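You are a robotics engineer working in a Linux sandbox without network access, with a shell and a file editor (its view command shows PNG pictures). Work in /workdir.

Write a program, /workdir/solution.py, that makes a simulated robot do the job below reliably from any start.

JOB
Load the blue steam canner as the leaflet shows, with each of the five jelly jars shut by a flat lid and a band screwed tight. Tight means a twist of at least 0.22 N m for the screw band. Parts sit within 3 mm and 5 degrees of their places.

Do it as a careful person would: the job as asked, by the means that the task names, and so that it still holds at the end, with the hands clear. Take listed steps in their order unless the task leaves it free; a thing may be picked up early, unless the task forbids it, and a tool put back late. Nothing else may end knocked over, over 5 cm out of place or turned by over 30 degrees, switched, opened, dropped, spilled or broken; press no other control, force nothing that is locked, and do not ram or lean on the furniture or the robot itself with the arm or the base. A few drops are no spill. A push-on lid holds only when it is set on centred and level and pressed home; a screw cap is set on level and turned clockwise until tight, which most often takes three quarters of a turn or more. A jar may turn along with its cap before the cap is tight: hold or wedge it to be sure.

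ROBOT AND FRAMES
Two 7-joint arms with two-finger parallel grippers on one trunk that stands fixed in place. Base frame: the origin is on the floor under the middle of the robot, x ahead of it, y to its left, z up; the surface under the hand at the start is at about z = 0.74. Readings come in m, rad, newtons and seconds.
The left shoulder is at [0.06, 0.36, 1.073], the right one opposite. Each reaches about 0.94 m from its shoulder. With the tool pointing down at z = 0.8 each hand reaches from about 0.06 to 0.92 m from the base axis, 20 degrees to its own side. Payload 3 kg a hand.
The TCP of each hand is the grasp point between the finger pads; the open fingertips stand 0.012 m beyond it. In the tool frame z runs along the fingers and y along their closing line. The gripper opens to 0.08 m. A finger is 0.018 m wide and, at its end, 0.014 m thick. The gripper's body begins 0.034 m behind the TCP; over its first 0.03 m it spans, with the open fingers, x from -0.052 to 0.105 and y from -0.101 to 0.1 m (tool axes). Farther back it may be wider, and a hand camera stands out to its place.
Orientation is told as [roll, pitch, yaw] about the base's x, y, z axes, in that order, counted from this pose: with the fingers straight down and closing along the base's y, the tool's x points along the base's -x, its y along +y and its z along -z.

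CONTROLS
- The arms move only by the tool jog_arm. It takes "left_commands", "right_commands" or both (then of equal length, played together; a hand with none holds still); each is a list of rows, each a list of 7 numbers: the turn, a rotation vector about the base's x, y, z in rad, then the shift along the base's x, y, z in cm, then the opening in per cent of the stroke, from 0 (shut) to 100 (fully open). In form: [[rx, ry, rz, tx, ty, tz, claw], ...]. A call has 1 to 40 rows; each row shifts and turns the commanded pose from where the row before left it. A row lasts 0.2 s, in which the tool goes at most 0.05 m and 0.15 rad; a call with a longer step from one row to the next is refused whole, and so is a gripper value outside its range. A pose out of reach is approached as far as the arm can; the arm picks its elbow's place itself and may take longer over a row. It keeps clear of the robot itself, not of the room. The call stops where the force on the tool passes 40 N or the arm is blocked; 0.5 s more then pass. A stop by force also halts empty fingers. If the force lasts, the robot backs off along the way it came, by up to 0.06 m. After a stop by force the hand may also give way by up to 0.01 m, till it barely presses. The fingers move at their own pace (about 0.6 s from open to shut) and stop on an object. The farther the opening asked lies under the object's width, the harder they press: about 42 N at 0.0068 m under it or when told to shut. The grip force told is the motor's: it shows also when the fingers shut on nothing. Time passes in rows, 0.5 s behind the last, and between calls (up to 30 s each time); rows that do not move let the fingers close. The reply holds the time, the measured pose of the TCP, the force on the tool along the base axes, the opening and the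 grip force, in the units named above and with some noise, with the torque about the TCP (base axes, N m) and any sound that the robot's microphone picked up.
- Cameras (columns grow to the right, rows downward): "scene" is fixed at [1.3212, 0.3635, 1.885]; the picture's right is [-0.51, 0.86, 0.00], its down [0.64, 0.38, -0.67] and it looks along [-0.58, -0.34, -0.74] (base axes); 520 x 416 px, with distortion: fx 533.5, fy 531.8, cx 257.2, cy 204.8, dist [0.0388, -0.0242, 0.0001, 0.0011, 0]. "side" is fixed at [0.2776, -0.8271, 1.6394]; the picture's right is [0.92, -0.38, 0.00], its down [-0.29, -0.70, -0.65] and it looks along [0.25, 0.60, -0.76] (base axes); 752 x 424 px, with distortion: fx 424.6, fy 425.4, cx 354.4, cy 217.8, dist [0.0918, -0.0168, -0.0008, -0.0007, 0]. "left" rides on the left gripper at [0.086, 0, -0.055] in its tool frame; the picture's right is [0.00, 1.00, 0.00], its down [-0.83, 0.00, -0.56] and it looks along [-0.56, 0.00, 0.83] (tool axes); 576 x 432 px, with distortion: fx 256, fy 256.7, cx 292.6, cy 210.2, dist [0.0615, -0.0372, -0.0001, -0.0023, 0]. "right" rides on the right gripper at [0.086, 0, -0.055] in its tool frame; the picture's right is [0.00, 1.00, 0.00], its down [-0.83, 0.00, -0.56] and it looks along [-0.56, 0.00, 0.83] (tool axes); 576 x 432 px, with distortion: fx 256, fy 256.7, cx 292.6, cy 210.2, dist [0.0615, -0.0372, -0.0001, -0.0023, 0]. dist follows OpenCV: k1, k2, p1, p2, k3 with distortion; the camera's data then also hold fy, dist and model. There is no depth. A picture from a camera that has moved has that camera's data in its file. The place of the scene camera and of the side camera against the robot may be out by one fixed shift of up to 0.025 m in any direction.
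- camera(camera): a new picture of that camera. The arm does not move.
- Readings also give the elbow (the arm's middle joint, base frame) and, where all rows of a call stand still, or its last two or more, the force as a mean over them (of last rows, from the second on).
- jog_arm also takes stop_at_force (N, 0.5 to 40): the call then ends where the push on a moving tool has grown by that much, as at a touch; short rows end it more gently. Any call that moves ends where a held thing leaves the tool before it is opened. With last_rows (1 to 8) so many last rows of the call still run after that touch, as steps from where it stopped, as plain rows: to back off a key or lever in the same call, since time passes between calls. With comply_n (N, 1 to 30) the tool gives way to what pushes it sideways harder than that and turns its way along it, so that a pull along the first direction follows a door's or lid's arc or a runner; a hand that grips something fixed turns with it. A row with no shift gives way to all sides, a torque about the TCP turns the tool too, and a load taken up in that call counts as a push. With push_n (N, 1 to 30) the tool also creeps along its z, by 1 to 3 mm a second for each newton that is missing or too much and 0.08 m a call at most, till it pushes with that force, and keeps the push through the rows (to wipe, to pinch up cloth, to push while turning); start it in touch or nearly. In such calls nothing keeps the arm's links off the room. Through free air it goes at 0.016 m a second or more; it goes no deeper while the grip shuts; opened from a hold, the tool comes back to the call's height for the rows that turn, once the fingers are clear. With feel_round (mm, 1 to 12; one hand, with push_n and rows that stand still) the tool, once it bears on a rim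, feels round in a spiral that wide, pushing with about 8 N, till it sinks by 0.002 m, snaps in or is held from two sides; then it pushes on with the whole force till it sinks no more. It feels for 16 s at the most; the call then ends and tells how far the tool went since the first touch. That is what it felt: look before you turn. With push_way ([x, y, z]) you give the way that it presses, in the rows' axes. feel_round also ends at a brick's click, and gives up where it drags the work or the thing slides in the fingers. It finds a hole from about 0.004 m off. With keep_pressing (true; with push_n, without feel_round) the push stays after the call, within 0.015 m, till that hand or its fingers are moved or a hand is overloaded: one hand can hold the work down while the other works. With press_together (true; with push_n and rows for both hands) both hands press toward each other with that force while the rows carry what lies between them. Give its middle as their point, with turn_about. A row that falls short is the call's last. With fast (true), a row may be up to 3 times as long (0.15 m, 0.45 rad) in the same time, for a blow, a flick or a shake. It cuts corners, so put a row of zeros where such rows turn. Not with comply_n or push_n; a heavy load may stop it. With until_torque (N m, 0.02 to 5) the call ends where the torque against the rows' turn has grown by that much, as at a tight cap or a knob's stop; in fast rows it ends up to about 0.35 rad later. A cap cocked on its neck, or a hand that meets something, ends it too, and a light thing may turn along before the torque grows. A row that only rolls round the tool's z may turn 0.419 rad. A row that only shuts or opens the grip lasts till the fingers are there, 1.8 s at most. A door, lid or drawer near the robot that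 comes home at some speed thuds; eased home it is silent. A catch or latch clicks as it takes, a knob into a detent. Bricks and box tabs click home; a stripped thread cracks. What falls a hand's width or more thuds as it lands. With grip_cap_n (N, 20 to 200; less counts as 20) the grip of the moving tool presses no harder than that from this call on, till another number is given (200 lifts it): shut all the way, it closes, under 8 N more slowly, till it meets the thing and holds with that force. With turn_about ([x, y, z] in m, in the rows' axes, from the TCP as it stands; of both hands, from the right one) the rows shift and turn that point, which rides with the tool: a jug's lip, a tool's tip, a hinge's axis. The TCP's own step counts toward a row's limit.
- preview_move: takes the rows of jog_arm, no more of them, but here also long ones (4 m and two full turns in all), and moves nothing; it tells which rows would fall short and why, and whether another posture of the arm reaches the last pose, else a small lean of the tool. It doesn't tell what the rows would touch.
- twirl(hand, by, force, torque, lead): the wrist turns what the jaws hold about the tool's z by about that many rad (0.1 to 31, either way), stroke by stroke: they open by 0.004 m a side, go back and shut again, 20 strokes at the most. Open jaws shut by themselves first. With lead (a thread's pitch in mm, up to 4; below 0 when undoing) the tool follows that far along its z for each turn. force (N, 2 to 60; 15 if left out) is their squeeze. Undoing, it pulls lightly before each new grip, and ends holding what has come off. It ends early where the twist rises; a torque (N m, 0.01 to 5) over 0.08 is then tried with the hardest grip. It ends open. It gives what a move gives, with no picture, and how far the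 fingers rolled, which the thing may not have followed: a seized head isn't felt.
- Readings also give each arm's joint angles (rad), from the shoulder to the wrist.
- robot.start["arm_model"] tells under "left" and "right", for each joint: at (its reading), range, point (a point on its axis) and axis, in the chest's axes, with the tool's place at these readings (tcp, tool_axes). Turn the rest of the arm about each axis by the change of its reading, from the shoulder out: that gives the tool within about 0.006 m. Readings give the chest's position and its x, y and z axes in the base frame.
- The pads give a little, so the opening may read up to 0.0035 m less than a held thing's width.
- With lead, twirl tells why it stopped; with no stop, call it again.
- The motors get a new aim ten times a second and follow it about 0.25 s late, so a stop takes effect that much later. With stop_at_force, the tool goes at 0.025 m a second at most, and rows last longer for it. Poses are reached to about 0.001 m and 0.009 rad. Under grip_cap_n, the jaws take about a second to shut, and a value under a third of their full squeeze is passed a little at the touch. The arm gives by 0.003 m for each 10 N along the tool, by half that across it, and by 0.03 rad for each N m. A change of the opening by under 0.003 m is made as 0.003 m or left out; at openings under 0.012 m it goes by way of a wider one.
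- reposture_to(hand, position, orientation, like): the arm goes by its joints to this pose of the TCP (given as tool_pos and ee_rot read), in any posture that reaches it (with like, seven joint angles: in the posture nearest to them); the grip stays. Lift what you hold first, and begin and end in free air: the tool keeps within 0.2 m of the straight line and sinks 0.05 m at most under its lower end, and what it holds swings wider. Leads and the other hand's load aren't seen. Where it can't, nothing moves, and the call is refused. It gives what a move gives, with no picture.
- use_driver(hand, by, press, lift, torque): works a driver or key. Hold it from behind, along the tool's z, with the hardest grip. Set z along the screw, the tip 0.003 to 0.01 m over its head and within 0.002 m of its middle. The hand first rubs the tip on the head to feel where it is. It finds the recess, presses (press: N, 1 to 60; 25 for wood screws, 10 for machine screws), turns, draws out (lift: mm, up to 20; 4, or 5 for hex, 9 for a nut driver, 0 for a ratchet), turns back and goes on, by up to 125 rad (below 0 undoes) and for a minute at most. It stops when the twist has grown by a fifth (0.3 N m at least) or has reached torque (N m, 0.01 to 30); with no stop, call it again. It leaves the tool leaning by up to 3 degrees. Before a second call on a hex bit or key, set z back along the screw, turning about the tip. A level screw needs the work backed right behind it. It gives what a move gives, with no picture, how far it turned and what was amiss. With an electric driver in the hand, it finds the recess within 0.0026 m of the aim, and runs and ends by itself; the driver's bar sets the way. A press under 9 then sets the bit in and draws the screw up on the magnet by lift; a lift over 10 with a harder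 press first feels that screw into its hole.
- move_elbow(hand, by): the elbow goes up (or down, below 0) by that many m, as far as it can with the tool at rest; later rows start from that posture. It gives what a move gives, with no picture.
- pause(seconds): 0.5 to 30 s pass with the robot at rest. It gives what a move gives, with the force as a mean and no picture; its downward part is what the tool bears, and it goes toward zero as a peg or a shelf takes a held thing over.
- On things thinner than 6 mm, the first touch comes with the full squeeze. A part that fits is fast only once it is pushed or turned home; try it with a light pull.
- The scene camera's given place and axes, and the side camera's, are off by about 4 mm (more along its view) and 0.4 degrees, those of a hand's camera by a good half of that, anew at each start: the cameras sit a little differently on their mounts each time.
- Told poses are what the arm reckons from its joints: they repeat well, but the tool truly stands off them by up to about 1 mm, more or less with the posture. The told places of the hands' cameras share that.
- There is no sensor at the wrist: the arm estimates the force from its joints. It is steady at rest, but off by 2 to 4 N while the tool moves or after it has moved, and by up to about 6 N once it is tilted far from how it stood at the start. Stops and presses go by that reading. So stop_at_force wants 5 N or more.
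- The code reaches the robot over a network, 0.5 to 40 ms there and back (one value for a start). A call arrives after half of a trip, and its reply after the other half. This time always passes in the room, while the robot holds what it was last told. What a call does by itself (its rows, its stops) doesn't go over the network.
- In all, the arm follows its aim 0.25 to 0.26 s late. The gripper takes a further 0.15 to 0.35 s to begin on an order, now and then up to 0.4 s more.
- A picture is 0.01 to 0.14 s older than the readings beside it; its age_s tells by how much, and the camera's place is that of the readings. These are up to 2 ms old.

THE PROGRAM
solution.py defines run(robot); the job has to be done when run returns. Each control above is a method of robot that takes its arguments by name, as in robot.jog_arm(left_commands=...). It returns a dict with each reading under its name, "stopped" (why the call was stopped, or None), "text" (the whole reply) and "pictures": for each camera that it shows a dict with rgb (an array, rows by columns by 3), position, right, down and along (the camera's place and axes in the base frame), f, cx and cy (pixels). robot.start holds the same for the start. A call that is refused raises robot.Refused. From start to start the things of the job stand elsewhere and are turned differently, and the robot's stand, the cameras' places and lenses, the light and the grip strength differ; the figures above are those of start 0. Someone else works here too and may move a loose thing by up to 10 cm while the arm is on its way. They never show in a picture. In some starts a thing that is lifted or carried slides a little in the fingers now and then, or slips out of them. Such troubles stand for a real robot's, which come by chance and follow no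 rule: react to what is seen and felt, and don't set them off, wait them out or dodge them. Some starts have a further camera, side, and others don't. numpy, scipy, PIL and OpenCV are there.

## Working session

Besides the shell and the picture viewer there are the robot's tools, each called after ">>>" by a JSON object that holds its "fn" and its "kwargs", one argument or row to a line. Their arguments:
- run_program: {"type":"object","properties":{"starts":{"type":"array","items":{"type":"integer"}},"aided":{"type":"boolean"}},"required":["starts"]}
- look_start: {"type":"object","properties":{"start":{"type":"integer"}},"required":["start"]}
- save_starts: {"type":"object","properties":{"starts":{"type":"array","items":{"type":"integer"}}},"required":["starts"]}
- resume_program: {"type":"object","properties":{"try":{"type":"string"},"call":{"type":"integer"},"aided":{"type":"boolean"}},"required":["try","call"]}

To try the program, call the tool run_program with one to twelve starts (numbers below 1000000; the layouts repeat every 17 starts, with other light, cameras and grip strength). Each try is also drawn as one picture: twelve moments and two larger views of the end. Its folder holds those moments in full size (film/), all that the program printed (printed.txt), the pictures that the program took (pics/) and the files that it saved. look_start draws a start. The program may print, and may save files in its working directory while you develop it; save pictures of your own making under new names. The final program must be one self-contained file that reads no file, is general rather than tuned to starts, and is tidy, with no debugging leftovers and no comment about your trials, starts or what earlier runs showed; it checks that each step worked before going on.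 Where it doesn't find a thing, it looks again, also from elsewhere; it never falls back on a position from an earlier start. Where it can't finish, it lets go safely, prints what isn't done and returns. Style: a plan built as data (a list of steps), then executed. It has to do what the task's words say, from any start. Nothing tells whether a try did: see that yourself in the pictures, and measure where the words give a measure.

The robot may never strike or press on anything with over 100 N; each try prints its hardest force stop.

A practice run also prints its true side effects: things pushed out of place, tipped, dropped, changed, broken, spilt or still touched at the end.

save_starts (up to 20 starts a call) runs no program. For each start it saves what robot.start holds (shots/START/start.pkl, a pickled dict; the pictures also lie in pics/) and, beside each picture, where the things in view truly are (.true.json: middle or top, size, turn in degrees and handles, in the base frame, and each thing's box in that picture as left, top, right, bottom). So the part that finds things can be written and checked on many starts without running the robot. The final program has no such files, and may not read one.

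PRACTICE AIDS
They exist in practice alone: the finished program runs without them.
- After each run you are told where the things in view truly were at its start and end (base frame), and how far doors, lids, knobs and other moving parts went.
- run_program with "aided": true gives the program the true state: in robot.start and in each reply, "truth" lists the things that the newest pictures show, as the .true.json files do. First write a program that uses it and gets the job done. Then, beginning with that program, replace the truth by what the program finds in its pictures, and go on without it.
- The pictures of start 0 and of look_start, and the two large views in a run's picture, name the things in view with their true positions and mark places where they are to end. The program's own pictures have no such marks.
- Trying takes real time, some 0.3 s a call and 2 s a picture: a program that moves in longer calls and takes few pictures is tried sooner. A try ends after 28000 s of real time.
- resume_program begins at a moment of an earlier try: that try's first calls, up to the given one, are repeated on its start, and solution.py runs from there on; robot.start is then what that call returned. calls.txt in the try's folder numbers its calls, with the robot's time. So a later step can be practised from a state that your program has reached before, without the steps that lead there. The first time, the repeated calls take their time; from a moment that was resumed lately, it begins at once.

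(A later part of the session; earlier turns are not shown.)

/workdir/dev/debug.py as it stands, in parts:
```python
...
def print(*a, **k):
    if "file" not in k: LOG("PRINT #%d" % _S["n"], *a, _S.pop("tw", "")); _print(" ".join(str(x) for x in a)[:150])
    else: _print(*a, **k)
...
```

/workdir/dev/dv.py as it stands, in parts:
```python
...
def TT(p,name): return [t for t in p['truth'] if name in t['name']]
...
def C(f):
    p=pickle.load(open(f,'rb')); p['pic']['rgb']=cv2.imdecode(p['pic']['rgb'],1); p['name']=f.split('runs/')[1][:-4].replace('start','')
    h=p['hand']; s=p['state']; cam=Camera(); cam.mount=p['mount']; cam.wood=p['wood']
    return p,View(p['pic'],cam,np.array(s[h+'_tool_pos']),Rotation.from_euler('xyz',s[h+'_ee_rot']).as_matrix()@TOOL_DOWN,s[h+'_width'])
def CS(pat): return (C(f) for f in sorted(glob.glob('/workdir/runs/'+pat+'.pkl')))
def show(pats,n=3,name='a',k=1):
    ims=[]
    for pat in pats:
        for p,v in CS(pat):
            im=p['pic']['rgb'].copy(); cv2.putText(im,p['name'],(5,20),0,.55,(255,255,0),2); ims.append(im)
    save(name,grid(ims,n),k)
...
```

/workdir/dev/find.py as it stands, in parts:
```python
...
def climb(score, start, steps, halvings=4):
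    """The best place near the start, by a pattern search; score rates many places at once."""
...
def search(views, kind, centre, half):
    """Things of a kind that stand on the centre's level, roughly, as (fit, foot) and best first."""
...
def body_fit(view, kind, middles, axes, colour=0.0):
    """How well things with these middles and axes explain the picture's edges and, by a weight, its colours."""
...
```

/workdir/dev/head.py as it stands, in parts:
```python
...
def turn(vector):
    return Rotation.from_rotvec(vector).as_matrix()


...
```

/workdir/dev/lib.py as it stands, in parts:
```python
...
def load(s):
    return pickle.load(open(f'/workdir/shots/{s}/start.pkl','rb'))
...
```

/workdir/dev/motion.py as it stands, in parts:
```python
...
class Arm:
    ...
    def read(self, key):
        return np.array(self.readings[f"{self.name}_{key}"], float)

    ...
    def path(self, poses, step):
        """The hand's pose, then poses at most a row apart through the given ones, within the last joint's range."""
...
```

```bash
cd /workdir; cat dev/dv.py; cat dev/view.py dev/find.py; ls runs/045_start96 | grep -e c08[6-9] -e c09[0-3]; sed -n '/^ *88[5-9]/,/^ *90[0-5]/p' runs/045_start96/calls.txt | cut -c1-260 | head -30
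```

```text
import sys,os,pickle,glob; sys.path.insert(0,'/workdir/dev')
import lib
from lib import pk,save,grid
for _f in ('head','consts','view','find'):
    if os.path.exists(f'/workdir/dev/{_f}.py'): exec(compile(open(f'/workdir/dev/{_f}.py').read(),_f,'exec'))
def hand(p):
    d=lambda h:np.linalg.norm(np.array(p['state'][h+'_tool_pos'])-p['pic']['position']); return min(('left','right'),key=d)
WOOD={}
def V(p,mount=np.zeros(6),run=None):
    h=hand(p); s=p['state']; cam=Camera(); cam.mount=mount
    if run:
        if (run,h) not in WOOD:
            q=sorted(glob.glob(f'/workdir/runs/{run}/p*_{h}_*.pkl'))[0]; q=pickle.load(open(q,'rb')); c=Camera(); View(q['pic'],c,np.array(q['state'][h+'_tool_pos']),Rotation.from_euler('xyz',q['state'][h+'_ee_rot']).as_matrix()@TOOL_DOWN,.08); WOOD[run,h]=c.wood
        cam.wood=WOOD[run,h]
    return View(p['pic'],cam,np.array(s[h+'_tool_pos']),Rotation.from_euler('xyz',s[h+'_ee_rot']).as_matrix()@TOOL_DOWN,s[h+'_width'])
def TT(p,name): return [t for t in p['truth'] if name in t['name']]
def TC(p,name): return [np.array(t['centre']) for t in TT(p,name)]
S11=(17,19,20,21,30,18,22,23,28,31,32,26)
def draw(v,curves,k=2,col=(0,255,0)):
    im=cv2.resize(v.picture['rgb'],None,fx=k,fy=k,interpolation=cv2.INTER_CUBIC)
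    for u,w in ((v.pixels(np.concatenate([np.reshape(c,(-1,3)) for c in curves]))+.5)*k-.5) if len(curves) else []:
        if abs(u)<1e4 and abs(w)<1e4: cv2.circle(im,(int(round(u)),int(round(w))),1,col,-1)
    return im
def truecal(run,h):
    f=f'/workdir/dev/cache_{run}_{h}.pkl'
    if os.path.exists(f): return pickle.load(open(f,'rb'))
    D=[]
    for p in pk(run,f'p*_{h}_*.pkl'):
        t=TT(p,'rack')[0]; c=np.array(t['centre']); z=.751 if c[2]<.773 else .755
        if c[2]>.777 or np.linalg.norm(c-p['pic']['position'])>.27: continue
        v=V(p); d=dark_dots(v,at(c,z),.1); H=rack_holes([*c[:2],np.radians(t['yaw']-18)],z)
        if len(d) and len(match(d,H,.006)[0])>=13: D.append((v,v.pixels(d),H,z))
    x=np.zeros(6+3*len(D))
    if not D: return x
    def HH(x,k,H): c=H.mean(0); q=x[6+3*k:9+3*k]; return (H-c)@turn([0,0,q[2]]).T+c+[q[0],q[1],0]
    for g in (.007,.003):
        M=[]
        for k,(v,uv,H,z) in enumerate(D): v.remount(x[:6]); M.append(match(v.ground(uv,z),HH(x,k,H),g))
        def fn(x):
            for v,*_ in D: v.remount(x[:6])
            return np.concatenate([(v.pixels(HH(x,k,H)[i])-uv[d]).ravel()*.3 for k,((v,uv,H,z),(d,i)) in enumerate(zip(D,M))]+[x[:3]/.006,x[3:6]/.008,x[6:]/np.tile([.0005,.0005,.005],len(D))])
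        x=least_squares(fn,x,loss='soft_l1',x_scale=.001).x
    pickle.dump(x[:6],open(f,'wb')); return x[:6]
R9=[f'009_start{s}' for s in (1,2,3,4,6,9)]; R11=[f'011_start{s}' for s in S11]
def views(runs,pat):
    for r in runs:
        for f in sorted(glob.glob(f'/workdir/runs/{r}/{pat}')):
            p=pickle.load(open(f,'rb')); p['name']=r[:3]+'_'+r.split('start')[1]+'/'+os.path.basename(f)[:-4]; yield p,V(p,truecal(r,hand(p)),r)
def nearest(p,v,name): return min(TC(p,name),key=lambda c:apart(c,v.tcp))
def shots(ss):
    for s in ss:
        st=lib.load(s); T=lib.alltruth(s)
        for h in ('left','right'):
            p={'pic':st['pictures'][h],'state':st,'truth':T,'name':f'shot{s}/{h}'}; yield p,V(p)

NAME={'pan':'pan','rack':'rack','jar':'jelly','lid':'sealing','band':'band','dome':'dome'}
FOOT={'pan':.74,'rack':.74,'jar':.74,'lid':.758,'band':.74,'dome':.74}
np.set_printoptions(linewidth=200,suppress=True)
def C(f):
    p=pickle.load(open(f,'rb')); p['pic']['rgb']=cv2.imdecode(p['pic']['rgb'],1); p['name']=f.split('runs/')[1][:-4].replace('start','')
    h=p['hand']; s=p['state']; cam=Camera(); cam.mount=p['mount']; cam.wood=p['wood']
    return p,View(p['pic'],cam,np.array(s[h+'_tool_pos']),Rotation.from_euler('xyz',s[h+'_ee_rot']).as_matrix()@TOOL_DOWN,s[h+'_width'])
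def CS(pat): return (C(f) for f in sorted(glob.glob('/workdir/runs/'+pat+'.pkl')))
def show(pats,n=3,name='a',k=1):
    ims=[]
    for pat in pats:
        for p,v in CS(pat):
            im=p['pic']['rgb'].copy(); cv2.putText(im,p['name'],(5,20),0,.55,(255,255,0),2); ims.append(im)
    save(name,grid(ims,n),k)
def meter_curves(d,a):
    u=unit(np.cross(a,[.6,.7,.4])); w=np.cross(a,u); x,y,_=ring(DIAL_RADIUS,0,30).T; rim=x[:,None]*u+y[:,None]*w
    return [d+rim-DIAL_HALF*a,d+rim+DIAL_HALF*a,d+np.linspace(0,STEM_TIP,10)[:,None]*a]
def meter_crop(v,d,a,h=50,k=4):
    im=cv2.copyMakeBorder(draw(v,meter_curves(d,a),k),999,999,999,999,0); u,w=(v.pixels(d+.01*a)*k).astype(int).clip(-500,2500)+999; return im[w-h*k:w+h*k,u-h*k:u+h*k]

def sample(image, uv):
    """The image's values between its pixels; zero outside it."""
    flat = uv.reshape(-1, 2)
    padded = np.zeros((len(flat) // 1024 * 1024 + 1024, 2), np.float32)
    padded[:len(flat)] = flat
    values = cv2.remap(image, padded.reshape(-1, 1024, 2), None, cv2.INTER_LINEAR)
    return values.reshape(-1, *image.shape[2:])[:len(flat)].reshape(uv.shape[:-1] + image.shape[2:])


class Camera:
    """What is learnt of a hand's camera: its true place on the mount and how it shows the table's wood."""

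    def __init__(self):
        self.mount = np.zeros(6)
        self.wood = None


class View:
    """A picture of a hand's camera, with its colours and edges and without the hand itself."""

    def __init__(self, picture, camera, tcp, tool, opening):
        self.picture, self.tcp, self.tool = picture, tcp, tool
        self.focal = np.array([picture["f"], picture.get("fy", picture["f"])])
        self.middle = np.array([picture["cx"], picture["cy"]])
        self.distortion = np.array(picture.get("dist", np.zeros(5)), float)
        self.remount(camera.mount)
        self.free = self.mask_hand(opening)
        rgb = cv2.GaussianBlur(picture["rgb"].astype(np.float32), (0, 0), 0.7)

        slope = cv2.Scharr(rgb, -1, 1, 0) + 1j * cv2.Scharr(rgb, -1, 0, 1)
        twice, power = (slope ** 2).sum(2), (abs(slope) ** 2).sum(2)
        twice *= self.free / (cv2.dilate(power, np.ones((5, 5))) + 12 * np.percentile(power, 40) + 2e4)
        self.edges = np.dstack([twice.real, twice.imag, self.free]).astype(np.float32)

        tones = np.log(rgb + 8) @ np.float32([[1, 0, -1], [0.5, -1, 0.5], [1 / 3] * 3]).T
        if camera.wood is None:
            woody = (tones[..., 0] > 0.2) & (abs(tones[..., 1]) < 0.08) & (rgb.max(2) < 250) & (self.free > 0)
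            camera.wood = np.median(tones[woody], 0)
        warm, pink, self.light = np.moveaxis(tones - camera.wood, -1, 0)
        jelly, glare = pink + 0.1 * warm > 0.05, rgb[..., :2].min(2) > 235
        wood = (abs(warm) < 0.2) & (abs(pink) < 0.06)
        spot = cv2.morphologyEx(self.light, cv2.MORPH_BLACKHAT, np.ones((9, 9))) > 0.15
        colours = {
            "wood": wood,
            "jelly": jelly,
            "blue": warm < -0.55,
            "gold": (pink < -0.045) & (warm > -0.2) | glare,
            "metal": (warm > -0.65) & (warm < -0.2) & ~jelly,
            "black": (self.light < -0.15) & (warm < -0.05) & ~jelly,
            "spot": cv2.dilate(np.uint8(spot & (cv2.blur(np.float32(wood), (15, 15)) > 0.7)), np.ones((3, 3))),
        }
        self.colours = {name: mask * self.free for name, mask in colours.items()}

    def remount(self, mount):
        """Correct the camera's told place by a shift and a turn in its own axes."""
        told = Rotation.from_matrix([self.picture[key] for key in ("right", "down", "along")]).as_matrix()
        self.origin = self.picture["position"] + mount[:3] @ told
        self.axes = turn(mount[3:]) @ told

    def mask_hand(self, opening):
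        mask = np.ones(self.picture["rgb"].shape[:2], np.uint8)
        for side, ends in itertools.product((-1, 1), zip(FINGER, FINGER[1:])):
            corners = [(x, side * (opening / 2 + y), z) for z, *ys in ends for y in ys for x in (-0.011, 0.011)]
            outline = self.pixels(self.tcp + corners @ self.tool.T).astype(np.int32)
            cv2.fillConvexPoly(mask, cv2.convexHull(outline), 0)
        mask[-25:] = 0
        return cv2.erode(mask, np.ones((5, 5)), borderValue=0).astype(np.float32)

    def pixels(self, points):
        x, y, z = np.tensordot(self.axes, points - self.origin, (1, -1))
        x, y = x / np.maximum(z, 1e-3), y / np.maximum(z, 1e-3)
        k1, k2, p1, p2, k3 = self.distortion
        r2 = np.minimum(x * x + y * y, 2.3)
        radial = 1 + r2 * (k1 + r2 * (k2 + r2 * k3)) + 2 * np.clip(p1 * y + p2 * x, -0.1, 0.1)
        return np.stack([x * radial + p2 * r2, y * radial + p1 * r2], -1) * self.focal + self.middle

    def ground(self, uv, z):
        """Where the rays of these pixels meet the level z."""
        flat = cv2.undistortPoints(((uv - self.middle) / self.focal).reshape(-1, 1, 2), np.eye(3), self.distortion)
        rays = np.c_[flat[:, 0], np.ones(len(flat))] @ self.axes
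        return self.origin + rays * (z - self.origin[2]) / rays[:, 2:]

    def read(self, image, points):
        return sample(image, self.pixels(points))

    def follow(self, curves):
        """For each point of the curves: how well an edge runs along it (-1 to 1) and whether it is in view."""
        uv = self.pixels(curves)
        way = np.gradient(uv[..., 0] + 1j * uv[..., 1], axis=-1) ** 2
        found = sample(self.edges, uv)
        return -(found[..., 0] * way.real + found[..., 1] * way.imag) / (abs(way) + 1e-9), found[..., 2]

def level_grid(centre, half, cell):
    """Points on a level rectangle round the centre; half is its half size, or those along x and y."""
    steps = [np.arange(-size, size + cell / 2, cell) for size in np.broadcast_to(half, 2)]
    return centre + np.stack(np.meshgrid(*steps, [0.0], indexing="ij"), -1)[:, :, 0]


def ring(radius, height, count=48):
    return radius * heading(np.arange(count) * 2 * np.pi / count) + height * UP


def climb(score, start, steps, halvings=4):
    """The best place near the start, by a pattern search; score rates many places at once."""
    moves = np.array(list(itertools.product(*[(0, -step, step) if step else (0,) for step in steps])))
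    for _ in range(12 * halvings):
        scores = score(start + moves)
        best = np.argmax(scores)
        start = start + moves[best]
        if best == 0:
            moves, halvings = moves / 2, halvings - 1
            if not halvings:
                break
    return scores[best], start


def edge_fit(view, curves):
    """How well the picture's edges follow each set of curves, as far as they are in view."""
    along, seen = view.follow(curves)
    return along.sum((-2, -1)) / np.maximum(seen.sum((-2, -1)), 0.75 * np.prod(seen.shape[-2:]))


def circle_fit(view, kind, feet):
    circles = np.array([ring(*circle) for circle in LOOKS[kind].circles])
    parts = np.array_split(feet, 1 + len(feet) // 2000)
    return np.concatenate([edge_fit(view, part[:, None, None] + circles) for part in parts])


def coloured(view, kind, feet):
    """Whether things on these feet would show enough of their colour."""
    look = LOOKS[kind]
    probes = feet[..., None, :] + ring(*look.probe)
    return view.read(view.colours[look.colour], probes).sum(-1) >= look.share * view.read(view.free, probes).sum(-1)


def on_circle(view, image, grid, radius, height):
    """The image's mean on a level circle round each point of the grid."""
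    steps = int(radius / (grid[1, 0, 0] - grid[0, 0, 0]))
    circle = cv2.circle(np.zeros((2 * steps + 1,) * 2, np.float32), (steps, steps), steps, 1)
    return cv2.filter2D(view.read(image, grid + height * UP), -1, circle / circle.sum())


def summits(grid, scores, least, spacing):
    """The local best points of the grid, best first."""
    size = int(2 * spacing / (grid[1, 0, 0] - grid[0, 0, 0]))
    tops = (scores == ndimage.maximum_filter(scores, size)) & (scores > least)
    found = []
    for index in np.argsort(-scores[tops]):
        if all(apart(grid[tops][index], other) > spacing for _, other in found):
            found.append((scores[tops][index], grid[tops][index]))
    return found


def search(views, kind, centre, half):
    """Things of a kind that stand on the centre's level, roughly, as (fit, foot) and best first."""
    look, grid, least = LOOKS[kind], level_grid(centre, half, 0.002), 0.25 if kind == "pan" else 0.5
    seen = np.array([on_circle(view, view.free, grid, *look.probe) for view in views])
    colours = np.array([on_circle(view, view.colours[look.colour], grid, *look.probe) for view in views])
    likely = ndimage.maximum_filter(colours.sum(0) > least * np.maximum(seen.sum(0), 1.0), 3)
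    fits = np.zeros(seen.shape)
    for view, fit, colour in zip(views, fits, colours):
        worth = likely & (ndimage.maximum_filter(colour, 3) > 0.8 * least)
        fit[worth] = circle_fit(view, kind, grid[worth])
    fits = ndimage.maximum_filter(fits, (1, 5, 5)) * 0.7 + ndimage.uniform_filter(fits, (1, 3, 3)) * 0.3
    return summits(grid, (fits * seen).sum(0) / (seen.sum(0) + 0.5), 0.1, 0.04)


def search_patches(views, colour, centre, half):
    """Small patches of a colour on the wood that show in two views or more, as (score, point) and best first."""
    grid, scores = level_grid(centre, half, 0.002), []
    for view in views:
        core, around, wood = (on_circle(view, view.colours[name], grid, radius, 0.016)
                              for name, radius in ((colour, 0.008), (colour, 0.034), ("wood", 0.04)))
        scores.append(cv2.GaussianBlur((core - around).clip(0) * np.sqrt(wood.clip(0)), (0, 0), 2))
    return summits(grid, np.sqrt(np.sort(scores, 0)[-2:].prod(0)), 0.1, 0.04)


def body_fit(view, kind, middles, axes, colour=0.0):
    """How well things with these middles and axes explain the picture's edges and, by a weight, its colours."""
    body, middles, axes = BODIES[kind], middles[:, None], np.broadcast_to(axes, middles.shape)[:, None]
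    towards = unit(view.origin - middles)
    facing = (towards * axes).sum(-1)
    across = unit(np.cross(axes, towards))
    x, y, _ = ring(1, 0, 40).T
    circle = x[:, None] * np.cross(across, axes) + y[:, None] * across
    along = np.linspace(*body.wall[1:], 20)[:, None]
    wall = np.r_[along, along[::-1]] * axes + body.wall[0] * np.repeat([1, -1], 20)[:, None] * across
    curves = [radius * circle + level * axes for radius, level, _ in body.rims] + [wall]
    shown = [1.0 * ((facing * level > 0) | (x > 1 - 2 * share)) for _, level, share in body.rims]
    hidden = np.linalg.norm(np.cross(wall + DIAL_HALF * axes, towards), axis=-1) < DIAL_RADIUS * facing
    shown.append(min(1.0, np.ptp(along) / 0.035) * ~(hidden & (kind == "thermometer")))
    fits = (view.follow(middles[:, None] + np.stack(curves, 1))[0] * np.stack(shown, 1)).sum((1, 2)) / 120
    for radius, level, name in body.patches if colour else ():
        share = view.read(view.colours[name], middles + radius * circle + level * axes).mean(1)
        fits += colour * share * (facing[:, 0] * level >= 0)
    return fits


def refine_body(views, kind, middle, axis, resting=False):
    """The fit, middle and axis of the thing near this pose; resting keeps its lowest point on the table."""
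    body, first = BODIES[kind], unit(np.cross(axis, [0.6, 0.7, 0.4]))
    tips = np.array([first, np.cross(axis, first)]) / 0.03
    corners = np.array([rim[:2] for rim in body.rims] + [body.wall[:2]])

    def unpack(poses):
        axes = unit(axis + poses[:, 3:] @ tips)
        lowest = TABLE + (corners @ [apart(axes, UP), -axes[:, 2]]).max(0)
        return np.c_[poses[:, :2], lowest if resting else np.maximum(lowest, poses[:, 2])], axes

    fit, pose = climb(lambda poses: np.mean([body_fit(view, kind, *unpack(poses)) for view in views], 0),
                      np.r_[middle, 0, 0], [0.002, 0.002, 0 if resting else 0.002, 0.002, 0.002])
    return fit, *(part[0] for part in unpack(pose[None]))


def find_body(views, kind, near, rests):
    """The fit, middle and axis of a thing near a point, tried in each of these ways to rest."""

    def fit_of(middles, axis):
        return np.mean([body_fit(view, kind, middles, axis, colour=0.2) for view in views], 0)

    tries = []
    for tilt, height in rests:
        middles = level_grid(at(near, TABLE + height), 0.03, 0.002).reshape(-1, 3)
        for way in np.linspace(0, 2 * np.pi, int(1 + 22 * np.sin(tilt)), endpoint=False):
            axis = np.sin(tilt) * heading(way) + np.cos(tilt) * UP
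            fits = fit_of(middles, axis)
            tries.append((fits.max(), middles[fits.argmax()], axis))
    tries.sort(key=lambda one: -one[0])
    poses = [refine_body(views, kind, middle, sign * axis, resting=kind == "thermometer")
             for _, middle, axis in tries[:6] for sign in (1, -1)]
    return max(poses, key=lambda pose: fit_of(pose[1][None], pose[2]))


def upturned(view, kind, foot):
    """Whether a lid or a band that lies on this foot's level looks the wrong way up."""
    if kind not in ("lid", "band"):
        return False
    middles = level_grid(foot + BODIES[kind].half * UP, 0.002, 0.0005).reshape(-1, 3)
    return body_fit(view, kind, middles, -UP, 0.3).max() > body_fit(view, kind, middles, UP, 0.3).max()


def locate(view, kind, near, half):
    """The foot of the thing that stands within half of a point and on its level, or None."""
    feet = level_grid(near, half, 0.001).reshape(-1, 3)
    best = feet[np.argsort(-circle_fit(view, kind, feet))[:3]]
    fit, foot = max((climb(lambda some: circle_fit(view, kind, some), foot, [0.0005, 0.0005, 0]) for foot in best),
                    key=lambda one: one[0])
    return foot if fit > LOOKS[kind].fit and coloured(view, kind, foot) and not upturned(view, kind, foot) else None


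def slide_of(view, kind, foot):
    """How far a held thing hangs below this foot; zero unless the picture clearly tells otherwise."""
    slides = np.arange(-0.003, 0.014, 0.0002)
    fits = circle_fit(view, kind, foot - np.outer(slides, UP))
    return slides[fits.argmax()] if fits.max() > fits[abs(slides) < 0.0015].max() + 0.04 else 0.0


def dark_dots(view, centre, half):
    """The middles of the small spots on the centre's level that are darker than all round them."""
    cell = 0.0006
    points = level_grid(centre, half, cell)
    light = cv2.GaussianBlur(view.read(view.light, points), (0, 0), 1.5)
    around = np.rint(ring(8, 0, 12)[:, :2]).astype(int)
    contrast = np.min([np.roll(light, step, (0, 1)) for step in around], 0) - light
    depth = cv2.GaussianBlur(light, (0, 0), 5) - cv2.GaussianBlur(light, (0, 0), 1.5)
    peaks = (depth == ndimage.maximum_filter(depth, 9)) & (contrast > 0.15)
    i, j = np.nonzero(peaks & ndimage.binary_erosion(view.read(view.free, points) > 0.99, iterations=8))
    dots = points[i, j]
    for axis, (a, b) in enumerate([(depth[i - 1, j], depth[i + 1, j]), (depth[i, j - 1], depth[i, j + 1])]):
        dots[:, axis] += cell * (b - a) / (4 * depth[i, j] - 2 * a - 2 * b + 1e-9)
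    return dots


def pocket_floors(foot, yaw):
    return foot + POCKET_RADIUS * heading(yaw + np.radians(np.arange(0, 360, 72))) + PLATE * UP


def rack_holes(foot, yaw):
    """The rack's steam holes: seven in each of the five pockets."""
    rosette = np.r_[[[0, 0, 0]], HOLE_RADIUS * heading(yaw + np.radians(np.arange(18, 378, 60)))]
    return (pocket_floors(foot, yaw)[:, None] + rosette).reshape(-1, 3)


def match_holes(view, foot, yaws, scales=(1.0,)):
    """Steam holes in view of a rack near this foot: its best yaw, the holes' places and their numbers."""
    dots = dark_dots(view, foot + PLATE * UP, 0.1)
    best = (0.0, yaws[0], dots[:0], np.zeros(0, int))
    for yaw, scale in itertools.product(yaws, scales):
        gaps = dots[:, None] - foot - (rack_holes(foot, yaw) - foot) * (scale, scale, 1)
        for shift in gaps[np.linalg.norm(gaps, axis=2) < 0.009][::2]:
            misses = apart(gaps, shift)
            score, near = np.exp(-(misses.min(1) / 0.0015) ** 2).sum(), misses.min(1) < 0.0025
            if score > best[0]:
                best = (score, yaw, dots[near], misses.argmin(1)[near])
    return best[1:]


def calibrate(views, foot):
    """From several views of the rack: the camera's place on its mount and the rack's foot and yaw, or None."""

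    def best_match(view):
        feet = [one for one in (foot, locate(view, "rack", foot, 0.02)) if one is not None]
        yaws, scales = np.radians(np.arange(0, 360, 2)), np.linspace(0.955, 1.045, 5)
        return max((match_holes(view, one, yaws, scales) for one in feet), key=lambda one: len(one[2]))

    matches = [best_match(view) for view in views]
    seen = [(view, view.pixels(dots), holes) for view, (_, dots, holes) in zip(views, matches) if len(holes) >= 9]
    if len(seen) < 2:
        return None

    def misses(guess):
        places = rack_holes(at(guess[6:], foot[2]), guess[8])
        for view in views:
            view.remount(guess[:6])
        errors = [(view.pixels(places[holes]) - uv).ravel() for view, uv, holes in seen]
        return np.concatenate(errors + [guess[:3] / 0.006, guess[3:6] / 0.008])

    yaw = max(matches, key=lambda one: len(one[2]))[0]
    fit = least_squares(misses, np.r_[np.zeros(6), foot[:2], yaw], loss="soft_l1", f_scale=0.7, x_scale=0.001)
    return (fit.x[:6], at(fit.x[6:], foot[2]), fit.x[8]) if np.percentile(abs(fit.fun), 80) < 1.0 else None
c0864_thermome_gauge.pkl
c0865_thermome_gauge.pkl
c0867_thermome_gauge.pkl
c0875_thermome_gauge.pkl
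c0876_thermome_gauge.pkl
c0878_thermome_gauge.pkl
c0887_thermome_check.pkl
c0901_thermome_survey.pkl
c0904_thermome_survey.pkl
c0906_thermome_survey.pkl
c0908_thermome_survey.pkl
c0911_thermome_survey.pkl
c0913_thermome_survey.pkl
c0915_thermome_survey.pkl
c0918_thermome_survey.pkl
c0920_thermome_survey.pkl
c0922_thermome_survey.pkl
c0925_thermome_survey.pkl
c0927_thermome_survey.pkl
c0931_thermome_inspect.pkl
c0933_thermome_inspect.pkl
c0935_thermome_inspect.pkl
c0937_thermome_inspect.pkl
c0939_thermome_inspect.pkl
885 1484.7 s jog_arm
886 1488.6 s jog_arm
887 1488.6 s camera
888 1489.8 s jog_arm
889 1490.9 s jog_arm
890 1492.0 s jog_arm
891 1493.9 s jog_arm
892 1511.0 s jog_arm
893 1512.1 s jog_arm
894 1513.3 s jog_arm
895 1516.4 s jog_arm
896 1522.1 s jog_arm
897 1523.2 s jog_arm
898 1524.3 s jog_arm
899 1530.0 s jog_arm
900 1532.5 s jog_arm
```

```bash
cd /workdir; python3 -c "
import sys; sys.path.insert(0,'dev')
from dv import *
show(['045_start96/c0878*','045_start96/c0887*','045_start96/c0901*','045_start96/c0904*'],2)
for p,v in CS('045_start96/c08[78]*'): print(p['name'],p['hand'],[ (t['centre'],t['tilt'],t['yaw']) for t in TT(p,'thermo')], v.tcp.round(4), v.tool.round(3).tolist())
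for p,v in CS('045_start96/c090*'): print(p['name'],p['hand'],[ (t['centre'],t['tilt'],t['yaw']) for t in TT(p,'thermo')])
"; grep -h -A3 "locate dome" runs/045_start{86,87,90,91,92,94,98,101,108}/log.txt | grep -e "jog_arm" -e insert_m | cut -c1-210
```

```text
045_96/c0875_thermome_gauge left [([0.509, -0.017, 1.004], 105, -50.0)] [0.5087 0.004  0.9996] [[-0.003, 1.0, 0.006], [-0.24, 0.005, -0.971], [-0.971, -0.004, 0.24]]
045_96/c0876_thermome_gauge right [([0.509, -0.017, 1.004], 105, -50.0)] [ 0.5093 -0.0774  0.995 ] [[0.002, -1.0, -0.003], [0.238, -0.002, 0.971], [-0.971, -0.003, 0.238]]
045_96/c0878_thermome_gauge right [([0.509, -0.017, 1.004], 105, -50.0)] [ 0.5096 -0.0773  0.9947] [[-1.0, -0.002, -0.006], [-0.005, -0.244, 0.97], [-0.003, 0.97, 0.244]]
045_96/c0887_thermome_check left [([0.677, 0.069, 0.952], 1, 97.0)] [0.6809 0.0577 0.9709] [[-0.31, 0.951, -0.01], [0.95, 0.311, 0.021], [0.023, -0.003, -1.0]]
045_96/c0901_thermome_survey left [([0.497, 0.211, 0.729], 0, 53.0)]
045_96/c0904_thermome_survey right [([0.491, 0.204, 0.729], 0, 53.0)]
045_96/c0906_thermome_survey right [([0.487, 0.2, 0.73], 0, 53.0)]
045_96/c0908_thermome_survey right [([0.484, 0.196, 0.729], 0, 53.0)]
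1500.2    #905 left jog_arm {'stop_at_force': 6} [ 0.7284 -0.0691  0.8543] yaw -1.35 F [-2.2 -1.7  1.1] T [ 0.27  0.26 -0.03] w 0.0357 stopped in row 14 (left hand): the force on the tool changed by as much as 
1635.2 #973 insert_meter [left [0.0005 0.0007 0.0024] [ 0.1503  0.0152 -0.9885]] ->  true [0.73, -0.069, 0.849] tilt 0
1505.6    #896 left jog_arm {'stop_at_force': 6} [ 0.7605 -0.0399  0.8557] yaw -1.25 F [ 1.2  0.4 -1.9] T [-0.17 -0.16 -0.2 ] w 0.0359 stopped in row 14 (left hand): the force on the tool changed by as much as 
1743.2    #1002 right jog_arm {'stop_at_force': 6} [ 0.7589 -0.0362  0.8708] yaw 2.10 F [-0.8  0.7  1.3] T [0.16 0.27 0.06] w 0.0384 stopped in row 16 (right hand): the force on the tool changed by as much as w
1746.9 #1006 insert_meter [right [-0.     -0.0005  0.003 ] [ 0.7101  0.0145 -0.7039]] ->  true [0.76, -0.039, 0.849] tilt 0
1535.7    #967 left jog_arm {'stop_at_force': 6} [ 0.7599 -0.0407  0.8547] yaw -0.52 F [-1.1  0.7 -0.5] T [-0.09  0.12 -0.02] w 0.0356 stopped in row 14 (left hand): the force on the tool changed by as much as 
1787.5    #1085 left jog_arm {'stop_at_force': 6} [ 0.7598 -0.0416  0.8717] yaw 2.72 F [-1.2 -0.3  2.4] T [-0.03 -0.07  0.05] w 0.0386 stopped in row 16 (left hand): the force on the tool changed by as much as 
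1791.3 #1089 insert_meter [left [-0.0002 -0.0009  0.003 ] [ 0.0965 -0.0429 -0.9944]] ->  true [0.76, -0.041, 0.849] tilt 0
1668.0    #951 left jog_arm {'stop_at_force': 6} [ 0.8097 -0.0907  0.8548] yaw -0.53 F [ 0.1  0.7 -3.7] T [-0.15 -0.31  0.03] w 0.0352 stopped in row 15 (left hand): the force on the tool changed by as much as 
1815.3    #1016 left jog_arm {'stop_at_force': 6} [ 0.8091 -0.0892  0.8705] yaw 2.73 F [ 2.7  2.2 -0.1] T [-0.16  0.05 -0.19] w 0.0386 stopped in row 16 (left hand): the force on the tool changed by as much as 
1818.8 #1020 insert_meter [left [0.0007 0.0003 0.002 ] [ 0.564   0.0392 -0.8249]] ->  true [0.81, -0.091, 0.849] tilt 0
1514.1    #972 left jog_arm {'stop_at_force': 6} [0.6585 0.0199 0.8552] yaw -1.25 F [ 0.5  0.6 -2.8] T [ 0.04 -0.01  0.12] w 0.0359 stopped in row 15 (left hand): the force on the tool changed by as much as was
1654.2 #1042 insert_meter [left [0.0005 0.0002 0.0045] [ 0.0265  0.0089 -0.9996]] ->  true [0.659, 0.019, 0.849] tilt 0
1541.2    #886 left jog_arm {'stop_at_force': 6} [0.7495 0.0644 0.8546] yaw -1.15 F [ 0.6 -0.8 -3.7] T [ 0.01 -0.1  -0.01] w 0.0354 stopped in row 15 (left hand): the force on the tool changed by as much as was
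1774.7 #1004 insert_meter [left [-0.0031  0.0001  0.0042] [ 0.021   0.0036 -0.9998]] ->  true [0.749, 0.065, 0.849] tilt 0
1388.8    #867 left jog_arm {'stop_at_force': 6} [ 0.5913 -0.0888  0.8538] yaw -1.47 F [ 1.5 -2.4 -4. ] T [0.22 0.56 0.07] w 0.0360 stopped in row 15 (left hand): the force on the tool changed by as much as was
1720.3    #1021 right jog_arm {'stop_at_force': 6} [ 0.5888 -0.089   0.872 ] yaw 1.25 F [-0.9 -0.2  0.8] T [ 0.08 -0.12  0.07] w 0.0386 stopped in row 16 (right hand): the force on the tool changed by as much a
1724.1 #1025 insert_meter [right [-0.0002 -0.001   0.0027] [-0.5592  0.0066 -0.829 ]] ->  true [0.591, -0.087, 0.849] tilt 0
1483.7    #946 left jog_arm {'stop_at_force': 6} [ 0.5847 -0.0225  0.8549] yaw -1.47 F [-1.6  0.2 -3. ] T [ 0.06 -0.52  0.24] w 0.0360 stopped in row 14 (left hand): the force on the tool changed by as much as 
1624.9    #1014 left jog_arm {'stop_at_force': 6} [ 0.5857 -0.0218  0.871 ] yaw -1.47 F [-1.2  0.   0.3] T [-0.07 -0.05  0.18] w 0.0386 stopped in row 16 (left hand): the force on the tool changed by as much as
1628.4 #1018 insert_meter [left [-0.0017 -0.0009  0.0036] [ 0.0122 -0.032  -0.9994]] ->  true [0.585, -0.023, 0.849] tilt 0
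1644.3    #958 left jog_arm {'stop_at_force': 6} [ 0.8104 -0.0901  0.8544] yaw -0.52 F [-0.3  0.2  0.5] T [ 0.27  0.2  -0.11] w 0.0352 stopped in row 15 (left hand): the force on the tool changed by as much as 
1794.7 #1028 insert_meter [left [0.001  0.0004 0.0034] [ 0.5168  0.0257 -0.8557]] ->  true [0.811, -0.09, 0.849] tilt 0
```

View /workdir/v/a.png

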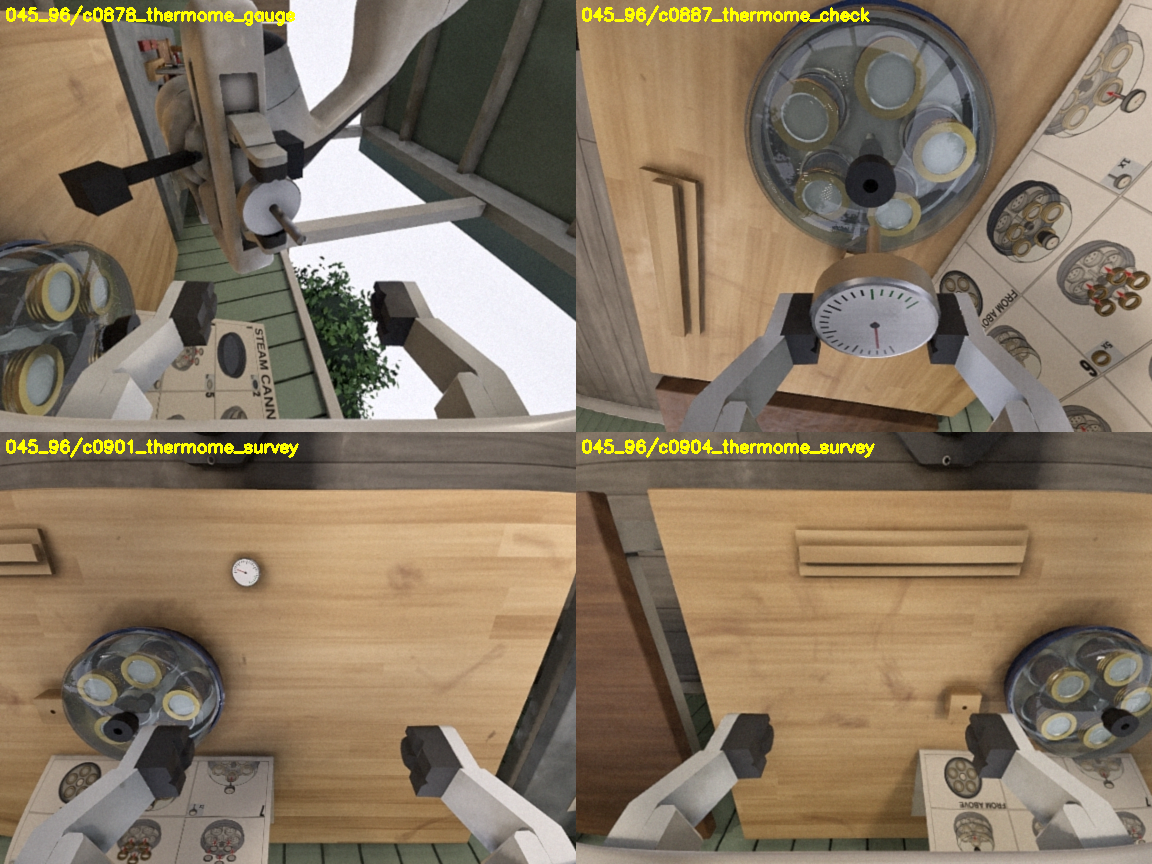

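```bash
cd /workdir; cat >> dev/find.py <<'EOF'


def slid_meter(view, dial, face):
    """The held thermometer's dial and face in the tool's axes; as given, unless the picture clearly tells otherwise."""

    def unpack(slides):
        return dial + slides * (1, 0, 1), turn(slides * (0, 30, 0)) @ face

    def fit(slides):
        dials, faces = unpack(slides)
        return body_fit(view, "thermometer", view.tcp + dials @ view.tool.T, faces @ view.tool.T)

    slides = 0.001 * np.array(list(itertools.product(range(-18, 19), range(-9, 10, 3), range(-14, 15))))
    fits = np.concatenate([fit(some) for some in np.array_split(slides, 8)])
    best, slide = max((climb(fit, one, [0.0005] * 3) for one in slides[np.argsort(-fits)[:4]]), key=lambda one: one[0])
    return best, fit(np.zeros((1, 3)))[0], slide, fits[abs(slides).max(1) < 0.0015].max()
    return [part[0] for part in unpack(slide[None])]
EOF
cat > dev/t36.py <<'EOF'
import sys,re; sys.path.insert(0,'/workdir/dev')
from dv import *
for d in sorted(glob.glob('/workdir/runs/045_*')+glob.glob('/workdir/runs/038_*')):
    L=[l for l in open(d+'/log.txt') if ' gauge ' in l and 'tilt' in l]
    if not L: continue
    for l in L[-1:]:
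        n=int(re.search(r'#(\d+)',l).group(1)); a=re.findall(r'\[([^\]]*)\]',l.split('->')[1]); dial,face=[np.array(x.split(),float) for x in a[:2]]
        fs=[f for f in sorted(glob.glob(d+'/c*_thermome_check.pkl')) if int(os.path.basename(f)[1:5])>n][:1]
        if not fs: continue
        h=pickle.load(open(fs[0],'rb'))['hand']
        fs=[f for f in sorted(glob.glob(d+'/c*_thermome_gauge.pkl'))[-3:] if pickle.load(open(f,'rb'))['hand']==h]+fs
        for f in fs:
            p,v=C(f); r=slid_meter(v,dial,face); t=TT(p,'thermo')[0]
            tr=((np.array(t['centre'])-v.tcp)@v.tool-(dial-0.0185*face))*1e3
            print(p['name'][:14],face.round(2),'best %.2f zero %.2f near %.2f'%(r[0],r[1],r[3]),'slide',(r[2]*1e3).round(1),'true',tr.round(1))
EOF
python3 dev/t36.py
```

```text
038_55/c1053_t [-0.56  0.   -0.83] best 0.27 zero 0.15 near 0.15 slide [-10.1  -2.4   4.6] true [ 0.1  0.1 -0.1]
038_55/c1064_t [-0.56  0.   -0.83] best 0.27 zero 0.16 near 0.20 slide [-13.   -2.3   8.2] true [ 1.1 -0.7  0.3]
038_68/c0873_t [ 0.18  0.06 -0.98] best 0.16 zero 0.13 near 0.13 slide [-1.4  0.8  0.6] true [ 0.6 -0.2 -0.9]
038_68/c0884_t [ 0.18  0.06 -0.98] best 0.13 zero 0.08 near 0.12 slide [-1.  -1.2 -0.6] true [ 0.1  0.  -1.1]
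038_71/c0899_t [ 0.76 -0.   -0.65] best 0.14 zero 0.11 near 0.11 slide [ 2.6 -7.3 -1.7] true [0.2 0.4 0.2]
038_71/c0910_t [ 0.76 -0.   -0.65] best 0.18 zero 0.12 near 0.13 slide [-3.   1.4  2. ] true [ 0.6 -0.2  0.2]
038_76/c0843_t [ 0.11  0.01 -0.99] best 0.19 zero 0.15 near 0.15 slide [-4.4 -2.2  3.3] true [ 0.8 -0.2 -2.3]
038_76/c0855_t [ 0.11  0.01 -0.99] best 0.21 zero 0.15 near 0.17 slide [-3.4 -2.   2.2] true [ 0.1 -1.1 -1.1]
038_78/c1068_t [ 0.   -0.02 -1.  ] best 0.21 zero 0.20 near 0.20 slide [-0.1  0.3  0.1] true [-0.1  0.2 -0.7]
038_78/c1080_t [ 0.   -0.02 -1.  ] best 0.19 zero 0.13 near 0.15 slide [-4.1 -2.3  2.6] true [-0.8 -0.  -0.3]
038_79/c0981_t [-0.02  0.   -1.  ] best 0.17 zero 0.12 near 0.12 slide [-4.5 -3.   3.5] true [-1.1 -0.9  0.5]
038_79/c0993_t [-0.02  0.   -1.  ] best 0.12 zero 0.06 near 0.07 slide [-16.5   5.6   5. ] true [-1.1 -0.9  0. ]
038_82/c0925_t [ 0.13 -0.01 -0.99] best 0.12 zero 0.08 near 0.08 slide [-5.1 -3.8  4.1] true [ 0.  -0.  -0.9]
038_82/c0937_t [ 0.13 -0.01 -0.99] best 0.17 zero 0.13 near 0.13 slide [-3.4 -3.8  3.1] true [ 0.9 -0.7 -1.1]
038_83/c1070_t [-0.02 -0.02 -1.  ] best 0.21 zero 0.21 near 0.21 slide [-0.2  0.1  0.1] true [-0.8  0.3 -0.8]
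038_83/c1082_t [-0.02 -0.02 -1.  ] best 0.22 zero 0.12 near 0.19 slide [-2.4 -2.6  1.1] true [-0.6  0.8 -1. ]
045_101/c0998_ [ 0.01 -0.03 -1.  ] best 0.21 zero 0.20 near 0.20 slide [-0.1  0.1  0.1] true [ 0.4  0.2 -1. ]
045_101/c1010_ [ 0.01 -0.03 -1.  ] best 0.22 zero 0.16 near 0.19 slide [-2.2 -2.1  0.9] true [ 0.6 -0.1 -1.4]
045_108/c1008_ [ 0.52  0.03 -0.86] best 0.21 zero 0.20 near 0.20 slide [-0.1  0.5  0. ] true [-0.1 -0.5 -0.9]
045_108/c1020_ [ 0.52  0.03 -0.86] best 0.22 zero 0.07 near 0.16 slide [-0.1 -9.2  2.2] true [ 0.2 -0.2 -0.5]
045_86/c0953_t [ 0.15  0.02 -0.99] best 0.14 zero 0.14 near 0.14 slide [-0.2  0.4  0.2] true [ 0.4 -0.5 -0.3]
045_86/c0965_t [ 0.15  0.02 -0.99] best 0.21 zero 0.18 near 0.18 slide [-1.8 -2.3  1.7] true [ 0.1 -0.2 -1.3]
045_87/c0987_t [ 0.71  0.01 -0.7 ] best 0.14 zero 0.03 near 0.08 slide [-0.6 -9.4  2.1] true [0.4 1.4 0.9]
045_87/c0998_t [ 0.71  0.01 -0.7 ] best 0.25 zero 0.10 near 0.14 slide [-4.9 -0.6  4.4] true [0.4 0.4 1. ]
045_90/c1069_t [ 0.1  -0.04 -0.99] best 0.16 zero 0.15 near 0.15 slide [-1.6 -0.7  1.1] true [ 0.2  0.3 -0. ]
045_90/c1081_t [ 0.1  -0.04 -0.99] best 0.14 zero 0.08 near 0.11 slide [-15.9   3.1   6.4] true [ 0.5  0.1 -0.6]
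045_91/c1001_t [ 0.56  0.04 -0.82] best 0.17 zero 0.14 near 0.14 slide [-6.5  7.4  1.2] true [-0.9 -0.3  1.1]
045_91/c1013_t [ 0.56  0.04 -0.82] best 0.18 zero 0.10 near 0.14 slide [ 0.6  3.9 -0.4] true [0.  0.7 0.2]
045_92/c1022_t [ 0.03  0.01 -1.  ] best 0.20 zero 0.18 near 0.18 slide [-0.9  0.6  0.2] true [-0.1  0.  -0.7]
045_92/c1034_t [ 0.03  0.01 -1.  ] best 0.16 zero 0.06 near 0.12 slide [-3.2 -1.9  1.1] true [ 0.  -0.4 -1.2]
045_94/c0984_t [ 0.02  0.   -1.  ] best 0.19 zero 0.18 near 0.18 slide [-7.1  0.1  3.4] true [ 3.4  0.1 -2.5]
045_94/c0996_t [ 0.02  0.   -1.  ] best 0.21 zero 0.16 near 0.20 slide [-0.2 -1.4  0.2] true [ 2.2 -0.3 -1.8]
045_96/c0875_t [ 0.03 -0.03 -1.  ] best 0.19 zero 0.17 near 0.17 slide [-1.6  0.6  0.5] true [ 0.5  0.6 -0.9]
045_96/c0887_t [ 0.03 -0.03 -1.  ] best 0.13 zero 0.01 near 0.01 slide [ 7.  -2.   0.2] true [11.3  0.3 -3.2]
045_98/c1006_t [-0.56  0.01 -0.83] best 0.32 zero 0.17 near 0.17 slide [-0.4  5.8 16.9] true [ 0.4  0.1 -0.4]
045_98/c1017_t [-0.56  0.01 -0.83] best 0.22 zero 0.01 near 0.09 slide [-10.6  -0.4  10.1] true [ 0.1 -0.4  1.9]
```

```bash
cd /workdir; grep -h "find_body.* jar" runs/0[34]*/log.txt | grep -v start97 | awk '{$1="";print}' | cut -c1-120 | sort -k3,5 | uniq | awk 'NR%2==0' | head -50; grep "find_loose" runs/045_start97/log.txt | tail -9 | cut -c1-200
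```

```text
 #91 find_body jar 0.06 [0.6745 0.358 0.7692] tilt 94.4 true [0.696, 0.347, 0.769] tilt 0
 #129 find_body jar 0.10 [0.37 0.165 0.7651] tilt 86.2 true [0.464, 0.246, 0.769] tilt 0
 #102 find_body jar 0.31 [0.36 0.3492 0.7657] tilt 90.1 true [0.36, 0.35, 0.766] tilt 90
 #1206 find_body shut jar 0.16 [ 0.6901 -0.4462 0.7657] tilt 1.7 true [0.753, -0.199, 0.784] tilt 0
 #1042 find_body shut jar 0.17 [ 0.6939 -0.4502 0.7658] tilt 2.0 true [0.753, -0.199, 0.784] tilt 0
 #619 find_body shut jar 0.18 [ 0.736 -0.0375 0.793 ] tilt 57.7 true [0.712, -0.03, 0.784] tilt 0
 #819 find_body shut jar 0.19 [ 0.6886 -0.4457 0.7696] tilt 12.8 true [0.753, -0.199, 0.784] tilt 0
 #1086 find_body shut jar 0.20 [ 0.6971 -0.4459 0.7665] tilt 82.7 true [0.753, -0.199, 0.784] tilt 0
 #346 find_body shut jar 0.20 [ 0.7325 -0.035 0.7855] tilt 48.8 true [0.712, -0.03, 0.784] tilt 0
 #414 find_body shut jar 0.20 [ 0.7318 -0.0347 0.7858] tilt 48.8 true [0.712, -0.03, 0.784] tilt 0
 #483 find_body shut jar 0.20 [ 0.7315 -0.0347 0.7855] tilt 48.9 true [0.712, -0.03, 0.784] tilt 0
 #551 find_body shut jar 0.20 [ 0.731 -0.035 0.7862] tilt 48.8 true [0.712, -0.03, 0.784] tilt 0
 #688 find_body shut jar 0.20 [ 0.7315 -0.035 0.7862] tilt 48.8 true [0.712, -0.03, 0.784] tilt 0
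 #1168 find_body shut jar 0.21 [ 0.6974 -0.4459 0.7663] tilt 83.1 true [0.753, -0.199, 0.784] tilt 0
 #767 find_body shut jar 0.30 [ 0.7022 -0.1573 0.7917] tilt 73.2 true [0.703, -0.158, 0.785] tilt 78
 #350 find_body shut jar 0.34 [ 0.7733 -0.076 0.785 ] tilt 77.5 true [0.773, -0.076, 0.786] tilt 77
 #514 find_body shut jar 0.35 [ 0.7733 -0.0762 0.7852] tilt 77.9 true [0.773, -0.076, 0.785] tilt 78
 #616 find_body shut jar 0.36 [ 0.7053 -0.0276 0.785 ] tilt 77.1 true [0.706, -0.028, 0.785] tilt 78
 #851 find_body shut jar 0.36 [ 0.705 -0.0279 0.785 ] tilt 76.9 true [0.706, -0.028, 0.785] tilt 78
 #969 find_body shut jar 0.36 [ 0.7053 -0.0279 0.785 ] tilt 77.1 true [0.706, -0.028, 0.785] tilt 78
 #773 find_body shut jar 0.37 [ 0.7053 -0.0279 0.785 ] tilt 77.3 true [0.706, -0.028, 0.785] tilt 78
 #930 find_body shut jar 0.37 [ 0.7053 -0.0281 0.7852] tilt 77.3 true [0.706, -0.028, 0.785] tilt 78
 #351 find_body shut jar 0.41 [ 0.5371 -0.0769 0.7653] tilt 88.6 true [0.537, -0.076, 0.766] tilt 90
 #561 find_body shut jar 0.45 [0.5306 0.0599 0.7655] tilt 89.1 true [0.53, 0.06, 0.766] tilt 90
 #398 find_body shut jar 0.46 [0.5016 0.0394 0.7656] tilt 89.3 true [0.502, 0.04, 0.766] tilt 90
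2128.8 #1143 find_loose [dome 1] -> [[0.8141 0.2188 0.74  ]] 
2128.8 #1143 find_loose [block 1] -> [[ 0.8261 -0.3232  0.74  ]] 
2219.1 #1186 find_loose [rack 0] -> [] 
2219.1 #1186 find_loose [jar 0] -> [] 
2219.1 #1186 find_loose [lid 0] -> [] 
2219.1 #1186 find_loose [band 1] -> [[ 0.6961 -0.4432  0.74  ]] 
2219.1 #1186 find_loose [shut jar 1] -> [[ 0.6641 -0.4172  0.74  ]] 
2219.1 #1186 find_loose [dome 1] -> [[0.8121 0.2188 0.74  ]] 
2219.1 #1186 find_loose [block 1] -> [[ 0.8261 -0.3232  0.74  ]] 
```

```bash
cd /workdir; python3 - <<'EOF'
import re,glob,numpy as np,collections
R=collections.defaultdict(list)
for f in sorted(glob.glob('/workdir/runs/0[2-4]*/log.txt')):
    for l in open(f):
        m=re.search(r'find_body (.*?) (\d\.\d\d) \[(.*?)\] tilt (\S+) true \[(.*?)\] tilt (\d+)',l)
        if m:
            e=np.linalg.norm(np.array(m[3].split(),float)[:2]-np.array(m[5].split(','),float)[:2]); R[m[1],e<0.006].append(float(m[2]))
for k in sorted(R): print(k,sorted(set(R[k])))
EOF
cd dev; python3 - <<'EOF'
s=open('find.py').read(); s=s[:s.index('\n\ndef slid_meter')]; open('find.py','w').write(s)
EOF
cat ed.py; tail -3 find.py; cp job.py job_v8.py; cp motion.py motion_v8.py
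```

```text
('band', np.False_) [0.09, 0.1, 0.15, 0.37, 0.44, 0.46, 0.47, 0.51]
('band', np.True_) [0.53]
('jar', np.False_) [0.05, 0.06, 0.07, 0.1]
('jar', np.True_) [0.29, 0.31, 0.32]
('lid', np.False_) [0.08, 0.09, 0.1, 0.11, 0.12, 0.24, 0.25, 0.26, 0.28, 0.29, 0.3]
('lid', np.True_) [0.32, 0.33, 0.34, 0.41, 0.42, 0.45, 0.47, 0.48, 0.49]
('shut jar', np.False_) [0.16, 0.17, 0.18, 0.19, 0.2, 0.21]
('shut jar', np.True_) [0.3, 0.33, 0.34, 0.35, 0.36, 0.37, 0.38, 0.41, 0.44, 0.45, 0.46]
('thermometer', np.False_) [0.03, 0.04, 0.05, 0.06, 0.07, 0.08, 0.1, 0.11, 0.12, 0.13, 0.14, 0.15]
('thermometer', np.True_) [0.22, 0.24, 0.25, 0.26, 0.27, 0.28, 0.29, 0.3, 0.31, 0.32, 0.33, 0.34, 0.35, 0.36, 0.38, 0.39]
def sub(f, a, b):
    f='/workdir/dev/'+f; s=open(f).read(); assert s.count(a)==1,(f,a,s.count(a)); open(f,'w').write(s.replace(a,b))
def cut(f, a, b, new=''):
    f='/workdir/dev/'+f; s=open(f).read(); i=s.index(a); j=s.index(b,i) if b else len(s); open(f,'w').write(s[:i]+new+s[j:])
    yaw = max(matches, key=lambda one: len(one[2]))[0]
    fit = least_squares(misses, np.r_[np.zeros(6), foot[:2], yaw], loss="soft_l1", f_scale=0.7, x_scale=0.001)
    return (fit.x[:6], at(fit.x[6:], foot[2]), fit.x[8]) if np.percentile(abs(fit.fun), 80) < 1.0 else None
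```

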